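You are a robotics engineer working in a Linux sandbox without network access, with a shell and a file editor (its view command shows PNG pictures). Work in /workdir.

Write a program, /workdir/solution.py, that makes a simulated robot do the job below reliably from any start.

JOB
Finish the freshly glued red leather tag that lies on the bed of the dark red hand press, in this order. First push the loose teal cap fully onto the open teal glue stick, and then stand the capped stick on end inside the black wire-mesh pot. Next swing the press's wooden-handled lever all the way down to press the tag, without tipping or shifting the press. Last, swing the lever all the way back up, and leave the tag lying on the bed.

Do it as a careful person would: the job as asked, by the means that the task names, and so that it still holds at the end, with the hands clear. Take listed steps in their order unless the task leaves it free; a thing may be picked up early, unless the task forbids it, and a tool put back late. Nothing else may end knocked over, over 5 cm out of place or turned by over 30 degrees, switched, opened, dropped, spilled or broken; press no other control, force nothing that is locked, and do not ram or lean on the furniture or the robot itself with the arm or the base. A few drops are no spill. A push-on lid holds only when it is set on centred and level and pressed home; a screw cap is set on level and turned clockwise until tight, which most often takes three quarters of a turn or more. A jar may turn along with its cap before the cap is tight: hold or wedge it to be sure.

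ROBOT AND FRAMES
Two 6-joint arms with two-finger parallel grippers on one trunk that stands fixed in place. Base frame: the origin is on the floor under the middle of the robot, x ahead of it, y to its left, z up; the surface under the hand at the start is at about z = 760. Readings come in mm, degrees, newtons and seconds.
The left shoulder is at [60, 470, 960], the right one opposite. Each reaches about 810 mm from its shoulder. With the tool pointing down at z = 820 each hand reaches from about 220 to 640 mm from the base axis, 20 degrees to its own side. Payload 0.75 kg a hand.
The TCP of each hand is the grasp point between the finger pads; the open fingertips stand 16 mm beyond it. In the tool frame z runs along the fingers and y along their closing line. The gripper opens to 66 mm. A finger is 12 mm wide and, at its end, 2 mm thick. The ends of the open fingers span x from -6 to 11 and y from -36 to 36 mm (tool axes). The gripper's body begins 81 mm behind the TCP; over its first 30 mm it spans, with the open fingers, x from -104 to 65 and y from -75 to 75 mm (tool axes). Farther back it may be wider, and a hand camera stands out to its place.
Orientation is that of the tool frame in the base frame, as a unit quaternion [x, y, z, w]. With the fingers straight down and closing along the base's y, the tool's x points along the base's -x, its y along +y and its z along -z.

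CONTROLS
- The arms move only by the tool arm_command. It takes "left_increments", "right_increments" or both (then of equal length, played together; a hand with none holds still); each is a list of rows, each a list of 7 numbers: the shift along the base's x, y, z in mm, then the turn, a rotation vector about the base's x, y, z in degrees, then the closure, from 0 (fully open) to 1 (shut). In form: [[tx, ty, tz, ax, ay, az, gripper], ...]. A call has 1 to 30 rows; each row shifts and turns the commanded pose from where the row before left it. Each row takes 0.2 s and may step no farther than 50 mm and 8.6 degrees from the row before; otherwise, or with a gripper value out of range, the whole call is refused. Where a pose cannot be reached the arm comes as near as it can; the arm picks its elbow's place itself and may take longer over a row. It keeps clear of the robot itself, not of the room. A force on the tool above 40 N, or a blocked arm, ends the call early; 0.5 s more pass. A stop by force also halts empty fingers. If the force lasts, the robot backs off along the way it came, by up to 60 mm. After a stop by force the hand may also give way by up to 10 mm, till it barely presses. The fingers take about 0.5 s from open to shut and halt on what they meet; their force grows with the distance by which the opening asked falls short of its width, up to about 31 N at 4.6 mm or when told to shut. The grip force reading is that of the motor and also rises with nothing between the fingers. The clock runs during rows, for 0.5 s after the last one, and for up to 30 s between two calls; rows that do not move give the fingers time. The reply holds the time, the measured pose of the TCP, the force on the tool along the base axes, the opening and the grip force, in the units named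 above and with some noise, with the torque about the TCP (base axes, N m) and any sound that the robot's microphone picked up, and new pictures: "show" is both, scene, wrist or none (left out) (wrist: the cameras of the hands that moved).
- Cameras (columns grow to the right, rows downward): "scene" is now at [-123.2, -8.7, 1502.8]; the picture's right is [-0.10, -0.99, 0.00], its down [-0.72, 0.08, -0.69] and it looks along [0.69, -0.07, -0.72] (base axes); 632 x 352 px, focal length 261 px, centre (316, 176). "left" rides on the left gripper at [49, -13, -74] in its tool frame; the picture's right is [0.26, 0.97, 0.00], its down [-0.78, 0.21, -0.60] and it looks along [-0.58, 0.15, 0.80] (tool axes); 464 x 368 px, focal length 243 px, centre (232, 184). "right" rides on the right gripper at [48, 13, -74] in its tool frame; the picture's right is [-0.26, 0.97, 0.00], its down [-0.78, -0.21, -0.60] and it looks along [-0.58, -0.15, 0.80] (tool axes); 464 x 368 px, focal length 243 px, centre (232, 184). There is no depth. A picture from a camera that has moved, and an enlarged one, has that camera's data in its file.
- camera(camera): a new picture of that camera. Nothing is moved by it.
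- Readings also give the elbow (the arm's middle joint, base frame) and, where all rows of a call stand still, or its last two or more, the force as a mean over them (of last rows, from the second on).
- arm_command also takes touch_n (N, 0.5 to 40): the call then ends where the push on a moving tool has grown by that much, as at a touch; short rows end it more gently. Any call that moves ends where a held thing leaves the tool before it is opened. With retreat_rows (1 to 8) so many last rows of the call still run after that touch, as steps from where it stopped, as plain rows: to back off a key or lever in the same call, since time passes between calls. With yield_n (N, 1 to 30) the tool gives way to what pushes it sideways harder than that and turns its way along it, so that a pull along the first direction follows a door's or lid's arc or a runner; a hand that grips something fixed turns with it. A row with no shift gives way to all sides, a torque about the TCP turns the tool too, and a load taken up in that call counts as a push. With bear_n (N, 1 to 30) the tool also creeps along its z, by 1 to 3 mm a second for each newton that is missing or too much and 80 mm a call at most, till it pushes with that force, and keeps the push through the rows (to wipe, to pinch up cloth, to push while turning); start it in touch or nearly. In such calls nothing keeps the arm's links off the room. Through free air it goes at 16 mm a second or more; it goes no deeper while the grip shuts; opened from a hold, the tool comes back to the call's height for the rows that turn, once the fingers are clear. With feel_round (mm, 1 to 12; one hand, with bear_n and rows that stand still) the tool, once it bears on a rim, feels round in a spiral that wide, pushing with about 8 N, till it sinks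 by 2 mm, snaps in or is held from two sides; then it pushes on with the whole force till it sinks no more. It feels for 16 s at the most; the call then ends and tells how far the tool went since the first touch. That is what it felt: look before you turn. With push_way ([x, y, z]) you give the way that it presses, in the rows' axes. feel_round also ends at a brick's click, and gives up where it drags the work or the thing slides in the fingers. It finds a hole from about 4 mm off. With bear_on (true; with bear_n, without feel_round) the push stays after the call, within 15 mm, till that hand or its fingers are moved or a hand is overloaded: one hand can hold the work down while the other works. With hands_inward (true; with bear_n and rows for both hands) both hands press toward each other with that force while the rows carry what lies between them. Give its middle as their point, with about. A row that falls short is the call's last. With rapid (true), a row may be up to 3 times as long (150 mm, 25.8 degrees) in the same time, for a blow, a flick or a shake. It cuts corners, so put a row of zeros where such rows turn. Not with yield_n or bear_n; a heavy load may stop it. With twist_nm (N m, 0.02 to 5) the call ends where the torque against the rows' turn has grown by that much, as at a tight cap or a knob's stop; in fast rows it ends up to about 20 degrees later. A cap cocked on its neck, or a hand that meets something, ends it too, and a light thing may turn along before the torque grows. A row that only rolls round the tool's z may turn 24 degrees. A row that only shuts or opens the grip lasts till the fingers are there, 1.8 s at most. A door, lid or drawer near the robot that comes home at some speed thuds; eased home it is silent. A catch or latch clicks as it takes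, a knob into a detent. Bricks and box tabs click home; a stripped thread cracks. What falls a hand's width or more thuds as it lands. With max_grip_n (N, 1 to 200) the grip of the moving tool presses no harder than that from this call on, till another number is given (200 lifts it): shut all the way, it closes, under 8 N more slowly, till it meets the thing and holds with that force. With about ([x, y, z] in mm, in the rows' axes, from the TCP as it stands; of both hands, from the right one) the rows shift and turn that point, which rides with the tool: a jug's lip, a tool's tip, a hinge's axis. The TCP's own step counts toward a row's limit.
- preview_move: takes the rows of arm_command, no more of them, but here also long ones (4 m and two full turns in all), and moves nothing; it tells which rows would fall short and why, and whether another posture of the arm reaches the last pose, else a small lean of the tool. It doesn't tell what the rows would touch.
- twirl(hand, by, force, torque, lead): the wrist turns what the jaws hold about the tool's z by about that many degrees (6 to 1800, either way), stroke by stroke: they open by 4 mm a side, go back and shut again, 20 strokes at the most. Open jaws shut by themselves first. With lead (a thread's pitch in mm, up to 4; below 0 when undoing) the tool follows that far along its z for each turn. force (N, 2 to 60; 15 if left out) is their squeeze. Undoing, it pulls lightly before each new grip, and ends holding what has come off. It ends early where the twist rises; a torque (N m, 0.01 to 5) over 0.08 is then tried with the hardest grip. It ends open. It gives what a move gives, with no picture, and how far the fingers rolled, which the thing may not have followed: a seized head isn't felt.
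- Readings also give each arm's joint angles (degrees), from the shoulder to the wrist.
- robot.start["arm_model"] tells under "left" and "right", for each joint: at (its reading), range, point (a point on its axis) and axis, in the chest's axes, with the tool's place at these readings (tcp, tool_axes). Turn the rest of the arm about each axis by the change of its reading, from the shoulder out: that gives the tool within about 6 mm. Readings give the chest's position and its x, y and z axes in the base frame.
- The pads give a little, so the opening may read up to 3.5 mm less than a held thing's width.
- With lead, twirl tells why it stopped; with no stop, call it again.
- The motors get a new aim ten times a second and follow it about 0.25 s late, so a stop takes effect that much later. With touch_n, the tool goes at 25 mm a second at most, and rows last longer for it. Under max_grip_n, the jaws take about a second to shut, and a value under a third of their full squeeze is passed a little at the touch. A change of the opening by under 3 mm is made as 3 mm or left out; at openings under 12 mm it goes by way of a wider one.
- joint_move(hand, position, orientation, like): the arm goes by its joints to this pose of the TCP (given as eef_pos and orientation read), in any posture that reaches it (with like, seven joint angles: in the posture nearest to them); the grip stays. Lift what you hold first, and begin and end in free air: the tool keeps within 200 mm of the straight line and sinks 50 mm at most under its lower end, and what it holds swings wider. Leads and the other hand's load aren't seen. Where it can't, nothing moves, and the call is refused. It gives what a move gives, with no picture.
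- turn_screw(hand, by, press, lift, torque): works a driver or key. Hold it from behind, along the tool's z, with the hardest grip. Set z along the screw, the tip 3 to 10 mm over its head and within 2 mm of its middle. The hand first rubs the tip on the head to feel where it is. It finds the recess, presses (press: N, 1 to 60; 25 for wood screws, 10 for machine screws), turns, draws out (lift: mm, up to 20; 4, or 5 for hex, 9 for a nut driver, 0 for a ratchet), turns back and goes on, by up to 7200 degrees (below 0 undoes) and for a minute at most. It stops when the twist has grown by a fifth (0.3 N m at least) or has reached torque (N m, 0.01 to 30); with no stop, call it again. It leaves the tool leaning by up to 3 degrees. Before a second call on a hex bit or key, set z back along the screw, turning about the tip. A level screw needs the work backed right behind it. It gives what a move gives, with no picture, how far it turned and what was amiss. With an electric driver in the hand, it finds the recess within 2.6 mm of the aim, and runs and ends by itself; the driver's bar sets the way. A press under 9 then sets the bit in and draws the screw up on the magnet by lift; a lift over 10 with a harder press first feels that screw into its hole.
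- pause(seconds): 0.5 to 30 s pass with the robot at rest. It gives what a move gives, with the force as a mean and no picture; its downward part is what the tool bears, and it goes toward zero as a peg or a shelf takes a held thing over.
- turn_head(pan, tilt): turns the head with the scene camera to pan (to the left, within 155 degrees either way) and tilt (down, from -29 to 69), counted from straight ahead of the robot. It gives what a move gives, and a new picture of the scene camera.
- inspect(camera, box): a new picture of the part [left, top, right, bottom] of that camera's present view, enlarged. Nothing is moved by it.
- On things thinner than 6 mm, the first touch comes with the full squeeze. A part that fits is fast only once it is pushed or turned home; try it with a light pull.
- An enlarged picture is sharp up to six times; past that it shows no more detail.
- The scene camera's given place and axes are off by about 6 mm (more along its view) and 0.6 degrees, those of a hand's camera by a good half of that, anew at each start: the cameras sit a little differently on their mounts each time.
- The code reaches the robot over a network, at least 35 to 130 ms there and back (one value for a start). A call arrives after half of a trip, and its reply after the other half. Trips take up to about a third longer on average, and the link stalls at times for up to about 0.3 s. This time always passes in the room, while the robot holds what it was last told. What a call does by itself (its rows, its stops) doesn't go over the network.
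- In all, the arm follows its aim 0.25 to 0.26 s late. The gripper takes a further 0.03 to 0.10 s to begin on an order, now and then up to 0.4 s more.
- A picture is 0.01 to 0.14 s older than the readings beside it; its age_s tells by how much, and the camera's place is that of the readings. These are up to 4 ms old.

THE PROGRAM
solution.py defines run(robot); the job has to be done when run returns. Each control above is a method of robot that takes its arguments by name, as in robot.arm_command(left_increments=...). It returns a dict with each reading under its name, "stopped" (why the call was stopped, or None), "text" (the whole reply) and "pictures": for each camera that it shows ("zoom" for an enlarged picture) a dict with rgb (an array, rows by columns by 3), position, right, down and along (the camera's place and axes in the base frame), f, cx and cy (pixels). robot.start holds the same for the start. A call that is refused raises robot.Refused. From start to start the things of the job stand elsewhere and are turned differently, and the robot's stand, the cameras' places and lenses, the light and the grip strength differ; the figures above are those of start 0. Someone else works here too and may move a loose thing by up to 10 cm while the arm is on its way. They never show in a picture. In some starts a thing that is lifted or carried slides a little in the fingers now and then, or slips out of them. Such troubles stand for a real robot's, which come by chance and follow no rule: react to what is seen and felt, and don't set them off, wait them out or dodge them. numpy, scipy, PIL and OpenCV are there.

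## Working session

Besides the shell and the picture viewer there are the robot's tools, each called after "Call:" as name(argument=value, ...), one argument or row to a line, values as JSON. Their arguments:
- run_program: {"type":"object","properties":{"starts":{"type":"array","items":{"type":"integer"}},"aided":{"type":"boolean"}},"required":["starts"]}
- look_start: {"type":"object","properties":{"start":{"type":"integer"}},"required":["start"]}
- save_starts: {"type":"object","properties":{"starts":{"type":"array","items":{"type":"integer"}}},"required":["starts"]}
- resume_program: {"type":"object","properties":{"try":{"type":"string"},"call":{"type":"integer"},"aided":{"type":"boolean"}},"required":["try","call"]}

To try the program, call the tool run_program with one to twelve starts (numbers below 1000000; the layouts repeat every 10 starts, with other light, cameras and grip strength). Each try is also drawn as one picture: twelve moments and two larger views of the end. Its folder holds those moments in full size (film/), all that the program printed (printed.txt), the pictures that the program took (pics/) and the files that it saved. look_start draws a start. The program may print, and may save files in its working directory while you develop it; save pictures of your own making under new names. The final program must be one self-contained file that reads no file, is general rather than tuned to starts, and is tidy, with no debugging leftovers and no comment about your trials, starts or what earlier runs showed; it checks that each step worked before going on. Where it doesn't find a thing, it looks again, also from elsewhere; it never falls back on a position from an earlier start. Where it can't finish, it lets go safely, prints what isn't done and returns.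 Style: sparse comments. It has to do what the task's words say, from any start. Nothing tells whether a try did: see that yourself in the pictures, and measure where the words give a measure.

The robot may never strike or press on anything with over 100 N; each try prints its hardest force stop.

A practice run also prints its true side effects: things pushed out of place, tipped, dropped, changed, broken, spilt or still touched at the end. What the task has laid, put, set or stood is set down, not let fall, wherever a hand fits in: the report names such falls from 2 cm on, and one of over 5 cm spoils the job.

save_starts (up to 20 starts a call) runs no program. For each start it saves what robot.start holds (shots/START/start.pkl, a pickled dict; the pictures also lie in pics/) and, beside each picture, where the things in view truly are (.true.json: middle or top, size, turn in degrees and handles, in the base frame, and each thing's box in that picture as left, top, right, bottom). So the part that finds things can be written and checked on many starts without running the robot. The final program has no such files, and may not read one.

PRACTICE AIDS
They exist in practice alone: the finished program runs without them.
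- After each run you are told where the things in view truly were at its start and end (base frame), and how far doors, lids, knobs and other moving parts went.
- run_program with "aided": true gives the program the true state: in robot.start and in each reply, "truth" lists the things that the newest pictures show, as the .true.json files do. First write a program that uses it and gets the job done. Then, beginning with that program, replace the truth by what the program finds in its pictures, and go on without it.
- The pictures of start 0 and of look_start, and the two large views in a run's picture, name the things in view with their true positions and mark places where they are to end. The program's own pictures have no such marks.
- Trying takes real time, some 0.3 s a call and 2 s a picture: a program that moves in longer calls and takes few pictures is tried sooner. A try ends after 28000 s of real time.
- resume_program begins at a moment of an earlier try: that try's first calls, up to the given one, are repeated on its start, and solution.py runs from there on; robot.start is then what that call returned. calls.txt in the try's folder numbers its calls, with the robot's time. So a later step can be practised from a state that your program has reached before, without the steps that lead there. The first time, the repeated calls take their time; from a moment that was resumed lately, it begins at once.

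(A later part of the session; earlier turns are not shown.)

```bash
cd /workdir && ls && cat core.py
```

```text
__pycache__
core.py
dev.py
dims.py
fing.py
fing2.py
lev0.py
mont.py
pics
runs
shots
solution.py
start0
t_cap.py
t_grasp.py
truth.py
v
vis0.py
wrap.py
"""Cap the glue stick, stand it in the mesh pot, then work the press lever down and up."""
import cv2
import numpy as np
from scipy.optimize import least_squares
from scipy.spatial.transform import Rotation

UP = np.array([0.0, 0.0, 1.0])
TABLE = 760.0
JOINTS = [0, 1, 3, 4, 5, 6]
DEAD_BAND = np.radians([0.12, 1.0, 0.35, 0.3, 0.3, 0.4])
OPENING = 66.0
TIP = np.array([3.6, 0.0, 16.0])
MOUNT = np.array([48.3, 12.6, -73.7])
FINGER = np.array([[14.7, 47.5, -15.0], [8.7, 32.8, 16.0], [-1.4, 32.75, 16.0], [-17.2, 36.9, -30.0]])

RADIUS = 10.0
CAP_HEIGHT = 20.4
LABEL = (13.3, 57.1)
SHOULDER = 58.5
STICK_HEIGHT = 74.0


class Trouble(Exception):
    """A step did not work out."""


def note(*args):
    pass


# ---------------------------------------------------------------- geometry

def unit(v):
    return v / np.maximum(np.linalg.norm(v, axis=-1, keepdims=True), 1e-12)


def norm(v):
    return float(np.linalg.norm(v))


def turn(vector):
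    return Rotation.from_rotvec(vector).as_matrix()


def turn_of(matrix):
    return Rotation.from_matrix(matrix).as_rotvec()


def angle(a, b):
    return float(np.degrees(np.arccos(np.clip(unit(a) @ unit(b), -1, 1))))


def swing(a, b):
    """The shortest turn that takes direction a to direction b."""
    return turn(unit(np.cross(a, b)) * np.radians(angle(a, b)))


def level(heading):
    return np.array([np.cos(np.radians(heading)), np.sin(np.radians(heading)), 0.0])


def heading_of(v):
    return float(np.degrees(np.arctan2(v[1], v[0])))


def attitude(heading, tilt):
    """Tool frame with the fingers pointing down, leaning by tilt toward heading."""
    return turn(UP * np.radians(heading)) @ turn([0, -np.radians(tilt), 0]) @ np.diag([-1.0, 1.0, -1.0])


# ---------------------------------------------------------------- pictures

class View:
    """A picture with its camera."""

    def __init__(self, picture):
        self.rgb = picture['rgb']
        self.at = np.array(picture['position'], float)
        self.axes = np.array([picture['right'], picture['down'], picture['along']], float).T
        self.f = float(picture['f'])
        self.centre = np.array([picture['cx'], picture['cy']], float)
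        self.size = np.array(self.rgb.shape[1::-1])
        self.cache = {}

    def project(self, points):
        c = (points - self.at) @ self.axes
        return self.centre + self.f * c[..., :2] / np.maximum(c[..., 2:], 1.0)

    def ray(self, pixels):
        u = (np.asarray(pixels, float) - self.centre) / self.f
        return unit(np.concatenate([u, np.ones(u.shape[:-1] + (1,))], -1) @ self.axes.T)

    def on_level(self, pixels, z):
        d = self.ray(pixels)
        return self.at + d * (z - self.at[2]) / np.minimum(d[..., 2:], -1e-3)

    def scale(self, point):
        return self.f / max((point - self.at) @ self.axes[:, 2], 1.0)

    def inside(self, pixels, margin=3):
        return np.all((pixels > margin) & (pixels < self.size - margin), -1)

    def channel(self, name):
        if name not in self.cache:
            r, g, b = np.moveaxis(self.rgb.astype(np.float32), -1, 0)
            self.cache[name] = {'teal': lambda: (g + b) / 2 - r,
                                'pale': lambda: r.copy(),
                                'shade': lambda: g.copy(),
                                'dark': lambda: -80 * np.log(r + g + b + 40)}[name]()
        return self.cache[name]

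    def sample(self, name, pixels):
        u = (pixels - 0.5).astype(np.float32)
        flat = u.reshape(-1, u.shape[-2], 2)
        values = cv2.remap(self.channel(name), flat[..., 0], flat[..., 1], cv2.INTER_LINEAR,
                           borderMode=cv2.BORDER_REPLICATE)
        return values.reshape(u.shape[:-1])

    def edges(self, name, pixels, normals, reach):
        """Along each normal, the place and height of the channel's steepest fall."""
        steps = np.arange(-reach - 1, reach + 1.01, 0.5)
        along = normals[:, ::-1] * [-1, 1]
        line = pixels[:, None] + steps[:, None] * normals[:, None]
        profile = np.mean([self.sample(name, line + k * along[:, None]) for k in range(-2, 3)], 0)
        fall = cv2.GaussianBlur(profile[:, :-4] - profile[:, 4:], (7, 1), 1.2)
        if name == 'shade':
            fall = np.abs(fall) * 3
        i = np.clip(fall.argmax(1), 1, fall.shape[1] - 2)
        a, b, c = (fall[np.arange(len(i)), i + k] for k in (-1, 0, 1))
        shift = steps[2 + i] + 0.5 * np.clip(0.5 * (a - c) / np.minimum(a - 2 * b + c, -1e-6), -1, 1)
        return pixels + shift[:, None] * normals, b * self.inside(pixels)


def fit_outline(view, outline, start, reaches, prior=None):
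    """Fit outline(x) -> (pixels, normals, channels) to the picture's edges.

    Returns x and, for each outline point, whether an edge lies on it."""
    x = np.array(start, float)
    for reach in reaches:
        pixels, normals, names = outline(x)
        found, height = np.zeros_like(pixels), np.zeros(len(pixels))
        for name in set(names):
            k = names == name
            found[k], height[k] = view.edges(name, pixels[k], normals[k], reach)
        seen = height > 6

        def misfit(x):
            off = seen * np.sum((outline(x)[0] - found) * normals, 1)
            return off if prior is None else np.r_[off, prior(x)]

        result = least_squares(misfit, x, loss='cauchy', f_scale=max(reach / 6, 0.4), max_nfev=12)
        x = result.x
    return x, seen & (np.abs(result.fun[:len(seen)]) < 1.2)


def round_outline(view, parts, base, axis):
    """Outline points of a turned body.

    A part is (kind, radius, height, extent, count, channel, middle): both 'side' lines from height to
    extent, or that share of the 'near' or 'far' arc at height; an 'end' is whichever arc is in outline."""
    to_camera = view.at - base
    above = to_camera @ axis
    e1 = to_camera - above * axis
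    distance = norm(e1)
    e1 = unit(e1)
    e2 = np.cross(axis, e1)
    rows, names = [], []
    for kind, r, h, extent, n, name, middle in parts:
        limb = np.arccos(min(r / max(distance, 1e-6), 0.999))
        if kind == 'end':
            kind = 'far' if (above - h) * (h - middle) > 0 else 'near'
        if kind == 'side':
            heights, around = np.tile(np.linspace(h, extent, n // 2), 2), np.repeat([limb, -limb], n // 2)
        elif kind == 'near':
            heights, around = np.full(n, h), np.linspace(-extent, extent, n) * limb
        else:
            heights, around = np.full(n, h), np.pi + np.linspace(-extent, extent, n) * (np.pi - limb)
        rows.append(np.c_[np.full(n, r), heights, around, np.full(n, kind == 'side'), np.full(n, middle)])
        names += [name] * n
    r, h, around, side, middle = np.vstack(rows).T[:, :, None]
    points = base + h * axis + r * (np.cos(around) * e1 + np.sin(around) * e2)
    tangents = side * axis + (1 - side) * (np.cos(around) * e2 - np.sin(around) * e1)
    pixels = view.project(points)
    normals = unit(view.project(points + 0.05 * tangents) - pixels)[:, ::-1] * [1, -1]
    normals *= np.sign(np.sum(normals * (pixels - view.project(base + middle * axis)), 1))[:, None]
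    return pixels, normals, np.array(names)


class Body:
    """The pose of a turned body: the middle of its foot and its axis."""

    def __init__(self, base, axis, score=0.0):
        self.base, self.axis, self.score = np.array(base, float), unit(np.array(axis, float)), score

    def point(self, height):
        return self.base + height * self.axis

    def moved(self, x, pivot):
        e = unit(np.cross(self.axis, [0.31, 0.83, 0.47]))
        axis = unit(self.axis + (x[3] * e + x[4] * np.cross(self.axis, e)) / 50)
        return Body(self.point(pivot) + x[:3] - pivot * axis, axis)


def fit_body(view, parts, guess, reaches, hold_axis=0.0, hold_place=0.0):
    pivot = parts[0][6]

    def outline(x):
        body = guess.moved(x, pivot)
        return round_outline(view, parts, body.base, body.axis)

    x, hit = fit_outline(view, outline, np.zeros(5), reaches, lambda x: np.r_[x[:3] * hold_place, x[3:] * hold_axis])
    body = guess.moved(x, pivot)
    body.score, body.hit = float(hit.mean()), hit
    note('fit', view, outline(x)[0], hit)
    return body


CAP = [('side', RADIUS, 1.5, CAP_HEIGHT - 2.5, 24, 'teal', 10), ('end', RADIUS, 0, 0.9, 18, 'teal', 10),
       ('end', 9.4, CAP_HEIGHT, 0.7, 18, 'teal', 10)]
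CROWN = [('near', 9.35, CAP_HEIGHT, 0.9, 18, 'shade', 10)]
BAND = [('side', RADIUS, LABEL[0] + 1.5, LABEL[1] - 1.5, 40, 'teal', 35),
        ('near', RADIUS, LABEL[0], 0.85, 14, 'teal', 35), ('near', RADIUS, LABEL[1], 0.85, 14, 'teal', 35)]
KNOB = [('end', 9.5, 0.3, 0.8, 8, 'pale', 35)]
GLUE = [('side', 7.5, 69, 72, 6, 'pale', 60), ('end', 6.5, 73.6, 0.6, 10, 'pale', 60)]


def teal_mask(view):
    r, g, b = np.moveaxis(cv2.GaussianBlur(view.rgb, (0, 0), 0.8).astype(np.float32), -1, 0)
    return ((g - r > 0.22 * g) & (g - r > 10) & (b - r > 0.45 * (g - r)) & (b - r < 1.3 * (g - r))).astype(np.uint8)


def teal_blobs(view, least):
    """Outlines of the teal patches of at least so many pixels."""
    contours, _ = cv2.findContours(teal_mask(view), cv2.RETR_EXTERNAL, cv2.CHAIN_APPROX_NONE)
    return [c[:, 0] + 0.5 for c in contours if cv2.contourArea(c) >= least]


def fit_blob(view, parts, blob, guess, hold_axis):
    """Bring a body's outline round a patch, by their extents in all directions."""
    ways = np.array([level(a)[:2] for a in range(0, 360, 15)])
    extent = (blob @ ways.T).max(0) + 0.5
    pivot = parts[0][6]
    middle = guess.point(pivot)
    middle = view.at + view.ray((blob.min(0) + blob.max(0)) / 2) * norm(middle - view.at)
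    guess = Body(middle - pivot * guess.axis, guess.axis)
    scale = view.scale(middle)

    def misfit(x):
        body = guess.moved(x, pivot)
        pixels = round_outline(view, parts, body.base, body.axis)[0]
        return np.r_[((pixels @ ways.T).max(0) - extent) / scale, x[3:] * hold_axis, x[:3] * 0.01]

    result = least_squares(misfit, np.zeros(5), loss='soft_l1', f_scale=0.5, max_nfev=15)
    body = guess.moved(result.x, pivot)
    body.misfit = float(np.abs(result.fun[:len(ways)]).mean())
    return body


def finger_outline(view, place):
    pixels, normals = [], []
    for corners in (FINGER, FINGER * [1, -1, 1]):
        u = view.project((corners - place[:3] - view.at) @ turn(place[3:] / 100) + view.at)
        for i, share in enumerate((np.linspace(0.05, 0.95, 14), np.linspace(0.2, 0.8, 5), np.linspace(0.05, 0.95, 14))):
            normal = unit(u[i + 1] - u[i])[::-1] * [1, -1]
            pixels.append(u[i] + share[:, None] * (u[i + 1] - u[i]))
            normals.append(np.tile(normal * np.sign(normal @ (u[i] - u.mean(0))), (len(share), 1)))
    pixels = np.vstack(pixels)
    return pixels, np.vstack(normals), np.array(['dark'] * len(pixels))


# ---------------------------------------------------------------- arms

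class Arm:
    def __init__(self, robot, side):
        self.robot, self.side = robot, side
        self.sign = 1 if side == 'left' else -1
        model = robot.start['arm_model'][side]
        chest = np.array(robot.start['chest position'])
        self.rest = np.radians(np.array(model['at'])[JOINTS])
        self.points = np.array(model['point'])[JOINTS] + chest
        self.axes = unit(np.array(model['axis'])[JOINTS])
        self.rest_p = np.array(model['tcp']) + chest
        self.rest_r = Rotation.from_matrix(np.array(model['tool_axes']).T).as_matrix()
        self.limits = np.radians(np.array(model['range'])[JOINTS])
        self.shoulder = self.points[1]
        self.closure = 0.0
        self.bias = np.zeros(6)
        self.camera_shift, self.camera_turn = np.zeros(3), np.eye(3)
        self.read(robot.start)
        self.rebase()
        view = View(robot.start['pictures'][side])
        self.mount_p, self.mount_r = self.r.T @ (view.at - self.p), self.r.T @ view.axes

    def read(self, reply):
        self.reply = reply
        self.p = np.array(reply[self.side + '_eef_pos'])
        self.r = Rotation.from_quat(reply[self.side + '_orientation']).as_matrix()
        self.q = np.radians(np.array(reply[self.side + '_joint angles'])[JOINTS])
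        self.gap = reply[self.side + '_finger_gap']
        self.force = np.array(reply.get(self.side + '_mean force', reply[self.side + '_wrist_force']))
        return reply

    def rebase(self):
        self.aim_p, self.aim_r = self.p.copy(), self.r.copy()

    def forward(self, q):
        r, t, points, axes = np.eye(3), np.zeros(3), [], []
        for point, axis, step in zip(self.points, self.axes, turn(self.axes * (q - self.rest)[:, None])):
            points.append(r @ point + t)
            axes.append(r @ axis)
            t = t + r @ (point - step @ point)
            r = r @ step
        p = r @ self.rest_p + t
        return p, r @ self.rest_r, np.vstack([np.cross(axes, p - np.array(points)).T, np.array(axes).T])

    def inverse(self, p, r, near=None):
        q = np.array(self.q if near is None else near)
        weight = np.array([1, 1, 1, 200, 200, 200])
        for _ in range(30):
            p1, r1, jacobian = self.forward(q)
            jacobian = jacobian * weight[:, None]
            error = np.r_[p - p1, turn_of(r @ r1.T)] * weight
            step = np.linalg.solve(jacobian.T @ jacobian + 25 * np.eye(6), jacobian.T @ error)
            q += step * min(1.0, 0.3 / max(np.abs(step).max(), 1e-9))
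            if np.abs(step).max() < 1e-6:
                break
        return q

    def bearing(self, point):
        return heading_of(point - self.shoulder)

    def stretch(self, p, r):
        """How far the wrist is from the shoulder at this pose."""
        return norm(p - 200 * r[:, 2] - self.shoulder)

    def tip(self):
        return self.p + self.r @ TIP

    def play(self, poses, rest=0, **options):
        """Command the poses, one a row, and learn where the joints rest against their command."""
        before = self.inverse(self.p, self.r)
        rows, p, r = [], self.aim_p, self.aim_r
        trail, aim = before + self.bias, before
        for p1, r1 in poses:
            rows.append([float(v) for v in (*(p1 - p), *np.degrees(turn_of(r1 @ r.T)), self.closure)])
            p, r = p1, r1
            aim = self.inverse(p, r, aim)
            trail = np.clip(trail, aim - DEAD_BAND, aim + DEAD_BAND)
        rows += [[0.0] * 6 + [self.closure]] * rest
        for i in range(0, len(rows), 30):
            self.read(self.robot.arm_command(**{self.side + '_increments': rows[i:i + 30]}, **options))
            if self.reply['stopped']:
                note('stopped', self.reply['stopped'])
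                self.rebase()
                return False
        self.aim_p, self.aim_r = p, r
        if poses:
            self.bias = trail - self.inverse(self.p, self.r)
        return True

    def line(self, p, r, step, start=None):
        p0, r0 = start or (self.aim_p, self.aim_r)
        twist = turn_of(r @ r0.T)
        n = int(max(norm(p - p0) / step, np.degrees(norm(twist)) / 6)) + 1
        return [(p0 + (p - p0) * k / n, turn(twist * k / n) @ r0) for k in range(1, n + 1)]

    def move(self, p, r=None, step=25, **options):
        return self.play(self.line(np.array(p, float), self.aim_r if r is None else r, step), **options)

    def steer(self, p, r, step=8, **options):
        """Move so that the joints, which trail by their friction, come to rest at this pose."""
        now = self.inverse(self.p, self.r)
        return self.shift_joints(now, self.inverse(p, r) - now, step, **options)

    def shift_joints(self, now, need, step=8, **options):
        p1, r1, _ = self.forward(now + need + self.bias + np.sign(need) * np.minimum(DEAD_BAND, 0.6 * DEAD_BAND + 0.5 * np.abs(need)))
        return self.move(p1, r1, step, **options)

    def settle(self, p, r, within=1.0, tries=8, point=TIP, step=8):
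        """Bring a point of the tool to its place at this pose, by the arm's readings."""
        goal = p + r @ point
        for attempt in range(tries):
            miss = goal - self.p - self.r @ point
            now = self.inverse(self.p, self.r)
            jacobian = self.forward(now)[2]
            at_point = jacobian[:3] + np.cross(jacobian[3:].T, self.r @ point).T
            need = self.inverse(p, r) - now
            if np.degrees(norm(turn_of(r @ self.r.T))) < 0.8 or attempt >= 3:
                if norm(miss) < within:
                    return True
                need[3:] = 0
                need[:3] = np.linalg.solve(at_point[:, :3], miss)
            need[np.abs(need) * np.maximum(np.linalg.norm(at_point, axis=0), 100) < 0.35 * within] = 0
            if not self.shift_joints(now, need, step):
                return False
            note('settle', np.degrees(need), np.degrees(self.inverse(self.p, self.r) - now), np.degrees(self.bias), goal - self.p - self.r @ point)
        return norm(goal - self.p - self.r @ point) < within

    def grip(self, gap, **options):
        self.closure = float(np.clip(1 - gap / OPENING, 0, 1))
        self.play([], rest=2, **options)

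    def view_of(self, picture):
        view = View(picture)
        self.r = Rotation.from_matrix(view.axes @ self.mount_r.T).as_matrix()
        self.p = view.at - self.r @ self.mount_p
        view.at = view.at + self.r @ self.camera_shift
        view.axes = self.r @ self.camera_turn @ self.r.T @ view.axes
        return view

    def look(self):
        self.wide = self.view_of(self.robot.camera(camera=self.side)['pictures'][self.side])
        return self.wide

    def zoom(self, points, margin):
        """An enlarged picture of the place of these points, with a margin in mm."""
        box = frame(self.wide, points, margin)
        return self.view_of(self.robot.inspect(camera=self.side, box=box)['pictures']['zoom'])

    def calibrate(self):
        """Find where the hand's camera sits from the outline of the open fingers."""
        self.camera_shift, self.camera_turn = np.zeros(3), np.eye(3)
        view = self.look()
        view.at, view.axes = MOUNT * [1, -self.sign, 1], self.r.T @ view.axes
        span = np.arange(-10.5, 10.6, 1.5)
        shifts = np.stack(np.meshgrid(span, span, span), -1).reshape(-1, 3)
        pixels, normals, _ = finger_outline(view, np.zeros(6))
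        slopes = [finger_outline(view, np.eye(6)[i])[0] - pixels for i in range(3)]
        trial = pixels + np.tensordot(shifts, slopes, 1)
        contrast = view.sample('dark', trial - 3 * normals) - view.sample('dark', trial + 3 * normals)
        best = shifts[np.clip(contrast, -15, 30).mean(1).argmax()]
        x, hit = fit_outline(view, lambda x: finger_outline(view, x), np.r_[best, 0, 0, 0], (6, 4, 2),
                             lambda x: x[3:] * 0.6)
        note('mount', x, hit.mean())
        if hit.mean() < 0.7:
            return False
        self.camera_shift, self.camera_turn = view.at + x[:3] - self.mount_p, turn(x[3:] / 100)
        return True


def frame(view, points, margin):
    """A box of the picture's shape round the points."""
    points = np.atleast_2d(points)
    pixels = view.project(points)
    half = (pixels.max(0) - pixels.min(0)) / 2 + margin * view.scale(points.mean(0))
    half = view.size / 2 * np.clip((half / (view.size / 2)).max(), 1 / 6, 1)
    middle = np.clip((pixels.max(0) + pixels.min(0)) / 2, half, view.size - half)
    return [int(round(v)) for v in (*(middle - half), *(middle + half))]
```

```bash
cd /workdir && cat wrap.py t_cap.py truth.py vis0.py mont.py
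```

```text
import sys; sys.path.insert(0,'/workdir')
import core, cv2, pickle, numpy as np, os, traceback
from dev import Log
np.set_printoptions(precision=2, suppress=True, linewidth=200)
class Dbg:
    def __init__(s): s.n=0; s.robot=None; s.quiet=set()
    def __call__(s,*a):
        if a[0]=='fit':
            v,u,hit=a[1:4]; im=v.rgb[:,:,::-1].copy()
            for q,h in zip(u,hit): cv2.circle(im,(int(q[0]*8-4),int(q[1]*8-4)),8,(0,255,0) if h else (0,0,255),-1,cv2.LINE_AA,3)
            os.makedirs('dbg',exist_ok=True); s.n+=1; cv2.imwrite('dbg/%03d_c%03d.png'%(s.n,len(s.robot.log)-1 if s.robot else 0),im); return
        if a[0] in s.quiet: return
        print('[%d]'%(len(s.robot.log)-1 if s.robot else 0),*[round(x,2) if isinstance(x,float) else x for x in a])
dbg=Dbg(); core.note=dbg
def wrap(main):
    def run(robot):
        robot=Log(robot); dbg.robot=robot
        old=sys.stdout; sys.stdout=open('notes.txt','w',buffering=1)
        try: main(robot)
        finally:
            sys.stdout=old; robot.save()
    return run
import sys; sys.path.insert(0,'/workdir')
from wrap import *
from core import *
dbg.quiet={'settle'}
def find(arm, parts, guess, fine, hold=0.3):
    v=arm.look(); mid=guess.point(parts[0][6]); u=v.project(mid)
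    blob=min(teal_blobs(v,(8*v.scale(mid))**2),key=lambda b:norm(b.mean(0)-u))
    b=fit_blob(v,parts,blob,guess,hold)
    z=arm.zoom([b.point(0),b.point(parts[0][6]*2)],16)
    b=fit_body(z,fine,b,(14,6,3,2),0.02)
    note('found',b.base,np.degrees(b.axis[:2]),b.score); return b
def tool(arm,b): return Body(arm.r.T@(b.base-arm.p),arm.r.T@b.axis)
def world(arm,b): return Body(arm.r@b.base+arm.p,arm.r@b.axis)
def main(robot):
    T={t['name']:np.array([*t['centre'][:2],760.]) for t in robot.start['truth']}
    L,R=Arm(robot,'left'),Arm(robot,'right')
    L.move([260,330,1100],attitude(-20,0))
    print(R.calibrate())
    cap=Body(T['glue cap'],UP); stick=Body(T['glue stick'],UP)
    tilt=12
    r=attitude(R.bearing(cap.base),tilt)
    R.closure=0.25
    R.move(cap.point(150)-r@TIP,r)
    R.move(cap.point(50)-r@TIP,r,rest=1)
    for h in (26,6):
        cap=find(R,CAP,cap,CAP+CROWN)
        r=swing(UP,cap.axis)@attitude(R.bearing(cap.base),tilt)
        R.settle(cap.point(h)-r@TIP,r,1.0,5)
    cap=find(R,CAP,cap,CAP+CROWN); held=tool(R,cap); note('before',held.base,held.axis)
    R.grip(0)
    print(R.gap, R.reply['right_grasp_force'])
    R.move(R.aim_p+[0,0,105],rest=1)
    def incap(held):
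        c=world(R,held); z=R.zoom(c.point(10),18); c=fit_body(z,CAP+CROWN,c,(25,10,4,2),0.02); held=tool(R,c); note('held',held.base,held.axis*57.3,c.score); return held
    R.look(); held=incap(held)
    r=attitude(R.bearing(stick.base),tilt)
    R.move(stick.point(100)-r@held.base,r,rest=1)
    stick=find(R,BAND,stick,BAND+KNOB+GLUE); held=incap(held)
    def see(stick):
        R.look(); z=R.zoom([stick.point(0),stick.point(100)],12); s=fit_body(z,BAND+KNOB,stick,(8,4,2),0.02)
        c=fit_body(z,CAP+CROWN,world(R,held),(8,4,2),0.02)
        d=c.base-s.base; h=d@s.axis; c0=world(R,held); d0=c0.base-s.base
        tr={t['name']:t for t in robot.log[-1][2]['truth']}
        note('rel h',h,'off',d-h*s.axis,'off0',d0-(d0@s.axis)*s.axis,'ang',angle(s.axis,c.axis),s.score,c.score,'stick',s.base,np.degrees(s.axis[:2]),'F',R.force,[(tr[k]['centre'],tr[k]['tilt']) for k in ('glue stick','glue cap') if k in tr])
        return s
    for h in (84,78,78,75,72,69,66,63,60,57):
        r=swing(R.r@held.axis,stick.axis)@R.r if h>76 else R.r
        R.settle(stick.point(h)-r@held.base,r,0.7,6 if h>74 else 2,held.base)
        stick=see(stick)
    for i in range(5):
        R.move(R.aim_p-3*stick.axis); stick=see(stick)
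    print(R.reply['text'])
run=wrap(main)
LAY={0:((467,100),(430,-150),(470,-64),(571,-29)),1:((467,100),(430,-150),(336,-11),(524,-69)),2:((467,100),(430,-150),(478,-99),(566,-23)),3:((467,100),(430,-150),(465,-86),(589,-89)),
4:((467,50),(430,-200),(372,-107),(509,-94)),5:((517,150),(480,-100),(356,16),(534,11)),6:((467,150),(430,-100),(354,52),(507,0)),7:((467,200),(430,-50),(309,-57),(649,154)),8:((467,100),(430,-150),(353,-113),(454,-46)),9:((467,100),(430,-150),(417,-35),(582,-33))}
import numpy as np
def truth(s): return {k:np.array([*v,760.]) for k,v in zip(('press','cap','stick','pot'),LAY[s%10])}
from dev import *
import cv2, json
from scipy.optimize import least_squares
def load(f):
    p={k:(np.array(v) if isinstance(v,list) else v) for k,v in json.load(open(f[:-4]+'.json')).items()}
    p['rgb']=cv2.imread(f)[:,:,::-1].copy(); return p
def unit(v): return v/np.linalg.norm(v,axis=-1,keepdims=True)
def ray(p,u): 
    u=np.asarray(u,float); return unit(p['along']+((u[...,0:1]-p['cx'])*p['right']+(u[...,1:2]-p['cy'])*p['down'])/p['f'])
def chan(pic,k):
    if k not in pic:
        f=pic['rgb'].astype(np.float32); R,G,B=f[...,0],f[...,1],f[...,2]
        pic[k]={'teal':lambda:(G+B)/2-R,'light':lambda:R.copy()}[k]()
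    return pic[k]
# piece: (kind, r, h0, h1, n, channel, hmid)
def outline(pic,pieces,p,a):
    v=pic['position']-p; hc=v@a; v=v-a*hc; d=np.linalg.norm(v); e1=v/d; e2=np.cross(a,e1)
    X=[];T=[];C=[]
    for kind,r,h0,h1,n,ch,hm in pieces:
        phi=np.arccos(min(r/d,1))
        if kind=='side':
            h=np.tile(np.linspace(h0,h1,n//2),2); th=np.repeat([phi,-phi],n//2)
        else:
            h=np.full(n,h0,float); th=np.linspace(-1,1,n)*(phi if kind=='near' else np.pi-phi)*h1+(0 if kind=='near' else np.pi)
        c,s=np.cos(th)[:,None],np.sin(th)[:,None]
        X.append(p+h[:,None]*a+r*(c*e1+s*e2)); T.append(np.tile(a,(n,1)) if kind=='side' else c*e2-s*e1); C.append(np.tile(p+hm*a,(n,1)))
    X,T,C=map(np.vstack,(X,T,C))
    u=proj(pic,X); t=unit(proj(pic,X+0.05*T)-u); nrm=np.c_[t[:,1],-t[:,0]]
    nrm*=np.sign(np.sum(nrm*(u-proj(pic,C)),1))[:,None]
    return u,nrm
def edges(pic,pieces,u,nrm,L):
    chs=np.concatenate([[pc[5]]*pc[4] for pc in pieces])
    s=np.arange(-L-2,L+2.01,0.5); t=np.c_[-nrm[:,1],nrm[:,0]]
    off=np.zeros(len(u)); st=np.zeros(len(u))
    for ch in set(chs):
        k=chs==ch; img=chan(pic,ch)
        prof=0
        for w in (-2,-1,0,1,2):
            m=(u[k,None]+s[None,:,None]*nrm[k,None]+w*t[k,None]-0.5).astype(np.float32)
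            prof=prof+cv2.remap(img,m[...,0],m[...,1],cv2.INTER_LINEAR,borderMode=cv2.BORDER_REPLICATE)/5
        g=cv2.GaussianBlur(prof[:,:-4]-prof[:,4:],(7,1),1.2); sc=s[2:-2]
        i=np.clip(np.argmax(g,1),1,len(sc)-2); j=np.arange(len(i))
        A,B,C=g[j,i-1],g[j,i],g[j,i+1]
        off[k]=sc[i]+0.5*np.clip(0.5*(A-C)/np.minimum(A-2*B+C,-1e-6),-1,1); st[k]=B
    H,W=pic['rgb'].shape[:2]
    st[(u[:,0]<3)|(u[:,1]<3)|(u[:,0]>W-3)|(u[:,1]>H-3)]=0
    return off,st
def stick_pieces(D):
    r,h0,h1,rk,rg,hg,rt,ht=D
    return [('side',r,h0+1.5,h1-1.5,40,'teal',34),('near',r,h0,.85,14,'teal',34),('near',r,h1,.85,14,'teal',34),
      ('near',rk,0.3,.8,8,'light',34),('side',rg,hg-3,hg,6,'light',60),('far',rt,ht,.6,10,'light',60)]
def cap_pieces(D):
    r,h,rt=D
    return [('side',r,1.5,h-2.5,24,'teal',10),('near',r,0,.9,18,'teal',10),('far',rt,h,.7,18,'teal',10)]
def upd(p,a,x):
    e=unit(np.cross(a,[0.3,0.9,0.1])); return p+x[:3],unit(a+x[3]*e/50+x[4]*np.cross(a,e)/50)
def fit(pic,pieces,p,a,Ls=(12,6,3,2),wa=0.0):
    a0=a
    for L in Ls:
        u,n=outline(pic,pieces,p,a); off,st=edges(pic,pieces,u,n,L); e=u+off[:,None]*n; w=(st>8)*1.0
        def res(x):
            q,b=upd(p,a,x); return np.r_[w*np.sum((outline(pic,pieces,q,b)[0]-e)*n,1),wa*(b-a0)]
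        o=least_squares(res,np.zeros(5),loss='cauchy',f_scale=max(L/6,0.4),diff_step=None,max_nfev=15); p,a=upd(p,a,o.x)
    return p,a,e,n,w,o.fun[:len(w)]
def tealmask(pic):
    f=cv2.GaussianBlur(pic['rgb'],(0,0),1).astype(np.float32); R,G,B=f[...,0],f[...,1],f[...,2]
    return ((G-R>0.25*G)&(G-R>12)&(B-R>0.45*(G-R))&(B-R<1.25*(G-R))).astype(np.uint8)
def init(pic,X):
    n,lab,stt,cen=cv2.connectedComponentsWithStats(tealmask(pic)); u=proj(pic,X)
    ok=[i for i in range(1,n) if stt[i,4]>60]
    i=min(ok,key=lambda i:np.linalg.norm(cen[i]-u))
    return pic['position']+ray(pic,cen[i]+.5)*np.linalg.norm(X-pic['position'])
def draw(pic,us,s=2):
    im=cv2.resize(pic['rgb'][:,:,::-1],None,fx=s,fy=s,interpolation=cv2.INTER_CUBIC)
    for u,c in us:
        for q in u: cv2.circle(im,(int(q[0]*s),int(q[1]*s)),1,c,-1)
    return im
import sys, cv2, numpy as np
def mont(files, out, cols=3, scale=1.0, label=True):
    ims=[cv2.imread(f) if isinstance(f,str) else f for f in files]
    h=max(i.shape[0] for i in ims); w=max(i.shape[1] for i in ims)
    T=[]
    for f,i in zip(files,ims):
        t=np.zeros((h,w,3),np.uint8); t[:i.shape[0],:i.shape[1]]=i
        if label and isinstance(f,str):
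            p=f.split('/'); cv2.putText(t,(p[-3] if len(p)>2 else '')+' '+p[-1][:-4],(3,14),0,0.45,(0,255,255),1)
        T.append(t)
    while len(T)%cols: T.append(np.zeros((h,w,3),np.uint8))
    m=np.vstack([np.hstack(T[i:i+cols]) for i in range(0,len(T),cols)])
    if scale!=1: m=cv2.resize(m,None,fx=scale,fy=scale,interpolation=cv2.INTER_AREA if scale<1 else cv2.INTER_CUBIC)
    cv2.imwrite(out,m)
if __name__=='__main__':
    mont(sys.argv[4:],sys.argv[1],int(sys.argv[2]),float(sys.argv[3]))
```

```bash
cd /workdir && cat dev.py; cat shots/0/pics/000_scene.true.json 2>/dev/null | head -c 3500; ls shots/0 shots/0/pics; cat solution.py | head -30
```

```text
import numpy as np, pickle
from scipy.spatial.transform import Rotation as Rot
np.set_printoptions(precision=2, suppress=True, linewidth=200)
J6=[0,1,3,4,5,6]
def proj(p, X):
    d = np.asarray(X, float) - p['position']
    z = d @ p['along']
    return np.stack([p['cx'] + p['f'] * (d @ p['right']) / z, p['cy'] + p['f'] * (d @ p['down']) / z],-1)
def tool_rot(heading, tilt, roll=0):
    return (Rot.from_euler('z', heading, degrees=True) * Rot.from_euler('y', -tilt, degrees=True) * Rot.from_quat([0, 1, 0, 0]) * Rot.from_euler('z', roll, degrees=True)).as_matrix()
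def rv(R): return Rot.from_matrix(R).as_rotvec()
def rm(v): return Rot.from_rotvec(v).as_matrix()
class Kin:
    def __init__(s, st, h):
        m=st['arm_model'][h]; c=np.array([0,0,960.])
        s.q0=np.radians(np.array(m['at'])[J6]); s.P=np.array(m['point'])[J6]+c; A=np.array(m['axis'])[J6]; s.A=A/np.linalg.norm(A,axis=1)[:,None]
        s.t=np.array(m['tcp'])+c; s.R=Rot.from_matrix(np.array(m['tool_axes']).T).as_matrix()
    def fk(s,q):
        R=np.eye(3); t=np.zeros(3); P=[];A=[]
        for i in range(6):
            P.append(R@s.P[i]+t); A.append(R@s.A[i])
            r=rm(s.A[i]*(q[i]-s.q0[i])); t=t+R@(s.P[i]-r@s.P[i]); R=R@r
        p=R@s.t+t; P=np.array(P);A=np.array(A)
        return p,R@s.R,np.vstack([np.cross(A,p-P).T,A.T])
    def ik(s,p,R,q):
        q=np.array(q,float)
        for _ in range(40):
            p1,R1,J=s.fk(q); e=np.r_[p-p1,rv(R@R1.T)]
            d=np.linalg.solve(J,e); q+=d*min(1,0.2/max(abs(d).max(),1e-9))
            if abs(d).max()<1e-7: break
        return q
class Log:
    def __init__(s,robot): s.r=robot; s.log=[('start',{},robot.start)]; s.start=robot.start; s.Refused=robot.Refused
    def __getattr__(s,n):
        def f(**kw):
            r=getattr(s.r,n)(**kw); s.log.append((n,kw,r)); return r
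        return f
    def save(s): pickle.dump(s.log,open('log.pkl','wb'))
{"time_s": 0.0, "things": [{"name": "glue stick", "centre": [470.0, -64.0, 797.0], "size": [20.0, 20.0, 74.0], "yaw": 147.0, "tilt": 0, "foot_top_z": [760.0, 834.0], "box": [310, 185, 316, 202]}, {"name": "tool pot", "centre": [571.0, -29.0, 809.0], "size": [80.0, 80.0, 98.0], "yaw": 40.0, "tilt": 0, "foot_top_z": [760.0, 858.0], "box": [289, 155, 312, 188]}, {"name": "press lever", "centre": [491.0, 100.0, 902.0], "handles": [[461.0, 100.0, 952.0]], "moves": "turns", "axis": [0.0, -1.0, 0.0], "pivot": [550.0, 100.0, 810.0], "now": -48.0, "shut_open": [-48.0, 1.0], "box": [254, 161, 269, 183]}, {"name": "glue cap", "centre": [430.0, -150.0, 770.0], "size": [20.0, 20.0, 21.0], "yaw": -90.0, "tilt": 0, "foot_top_z": [760.0, 781.0], "box": [335, 201, 342, 209]}, {"name": "red leather blank", "centre": [498.0, 100.0, 791.0], "size": [36.0, 76.0, 2.0], "yaw": -90.0, "tilt": 0, "foot_top_z": [790.0, 792.0], "box": [261, 184, 272, 201]}, {"name": "embossing press", "centre": [467.0, 100.0, 792.0], "size": [92.0, 214.0, 64.0], "yaw": -90.0, "tilt": 0, "foot_top_z": [760.0, 824.0], "box": [252, 172, 281, 231]}, {"name": "torn envelope", "centre": [547.0, -190.0, 782.0], "size": [44.0, 47.0, 9.0], "yaw": -90.0, "tilt": 0, "foot_top_z": [777.0, 786.0], "box": [338, 172, 349, 178]}]}shots/0:
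pics
start.pkl

shots/0/pics:
000_left.json
000_left.png
000_left.true.json
000_right.json
000_right.png
000_right.true.json
000_scene.json
000_scene.png
000_scene.true.json
import sys; sys.path.insert(0,'/workdir')
from wrap import *
from core import *
def main(robot):
    L,R=Arm(robot,'left'),Arm(robot,'right')
    L.calibrate(); R.calibrate()
    R.move([260,-330,1100],attitude(20,0))
    L.move([260,330,1100],attitude(-20,0))
    s=View(robot.turn_head(pan=0,tilt=50)['pictures']['scene'])
    robot.inspect(camera='scene',box=frame(s,np.array([[360,100,760],[450,100,980.]]),30))
    L.move([450,330,1000],attitude(-80,50))
    L.move([470,260,900],attitude(-90,55),rest=2)
    L.look(); L.zoom(np.array([[360,100,760],[575,100,760],[440,100,980.]]),10)
    L.move([470,280,1000],attitude(-80,50))
    L.move([330,150,1060],attitude(0,20))
    L.move([400,100,1030],attitude(0,10),rest=2)
    L.look(); L.zoom(np.array([[360,100,760],[575,100,760],[440,100,980.]]),10)
run=wrap(main)
```

View /workdir/start0/pics/000_scene.png

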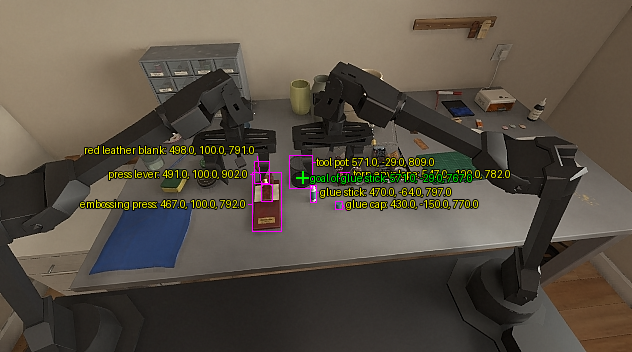

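```bash
cd /workdir && ls runs/012_start0/pics && python3 mont.py v/a.png 3 1 $(ls runs/012_start0/pics/*.png | tail -6)
```

```text
000_left.json
000_left.png
000_right.json
000_right.png
000_scene.json
000_scene.png
001_left.json
001_left.png
002_right.json
002_right.png
006_scene.json
006_scene.png
007_zoom.json
007_zoom.png
011_left.json
011_left.png
012_zoom.json
012_zoom.png
017_left.json
017_left.png
018_zoom.json
018_zoom.png
```

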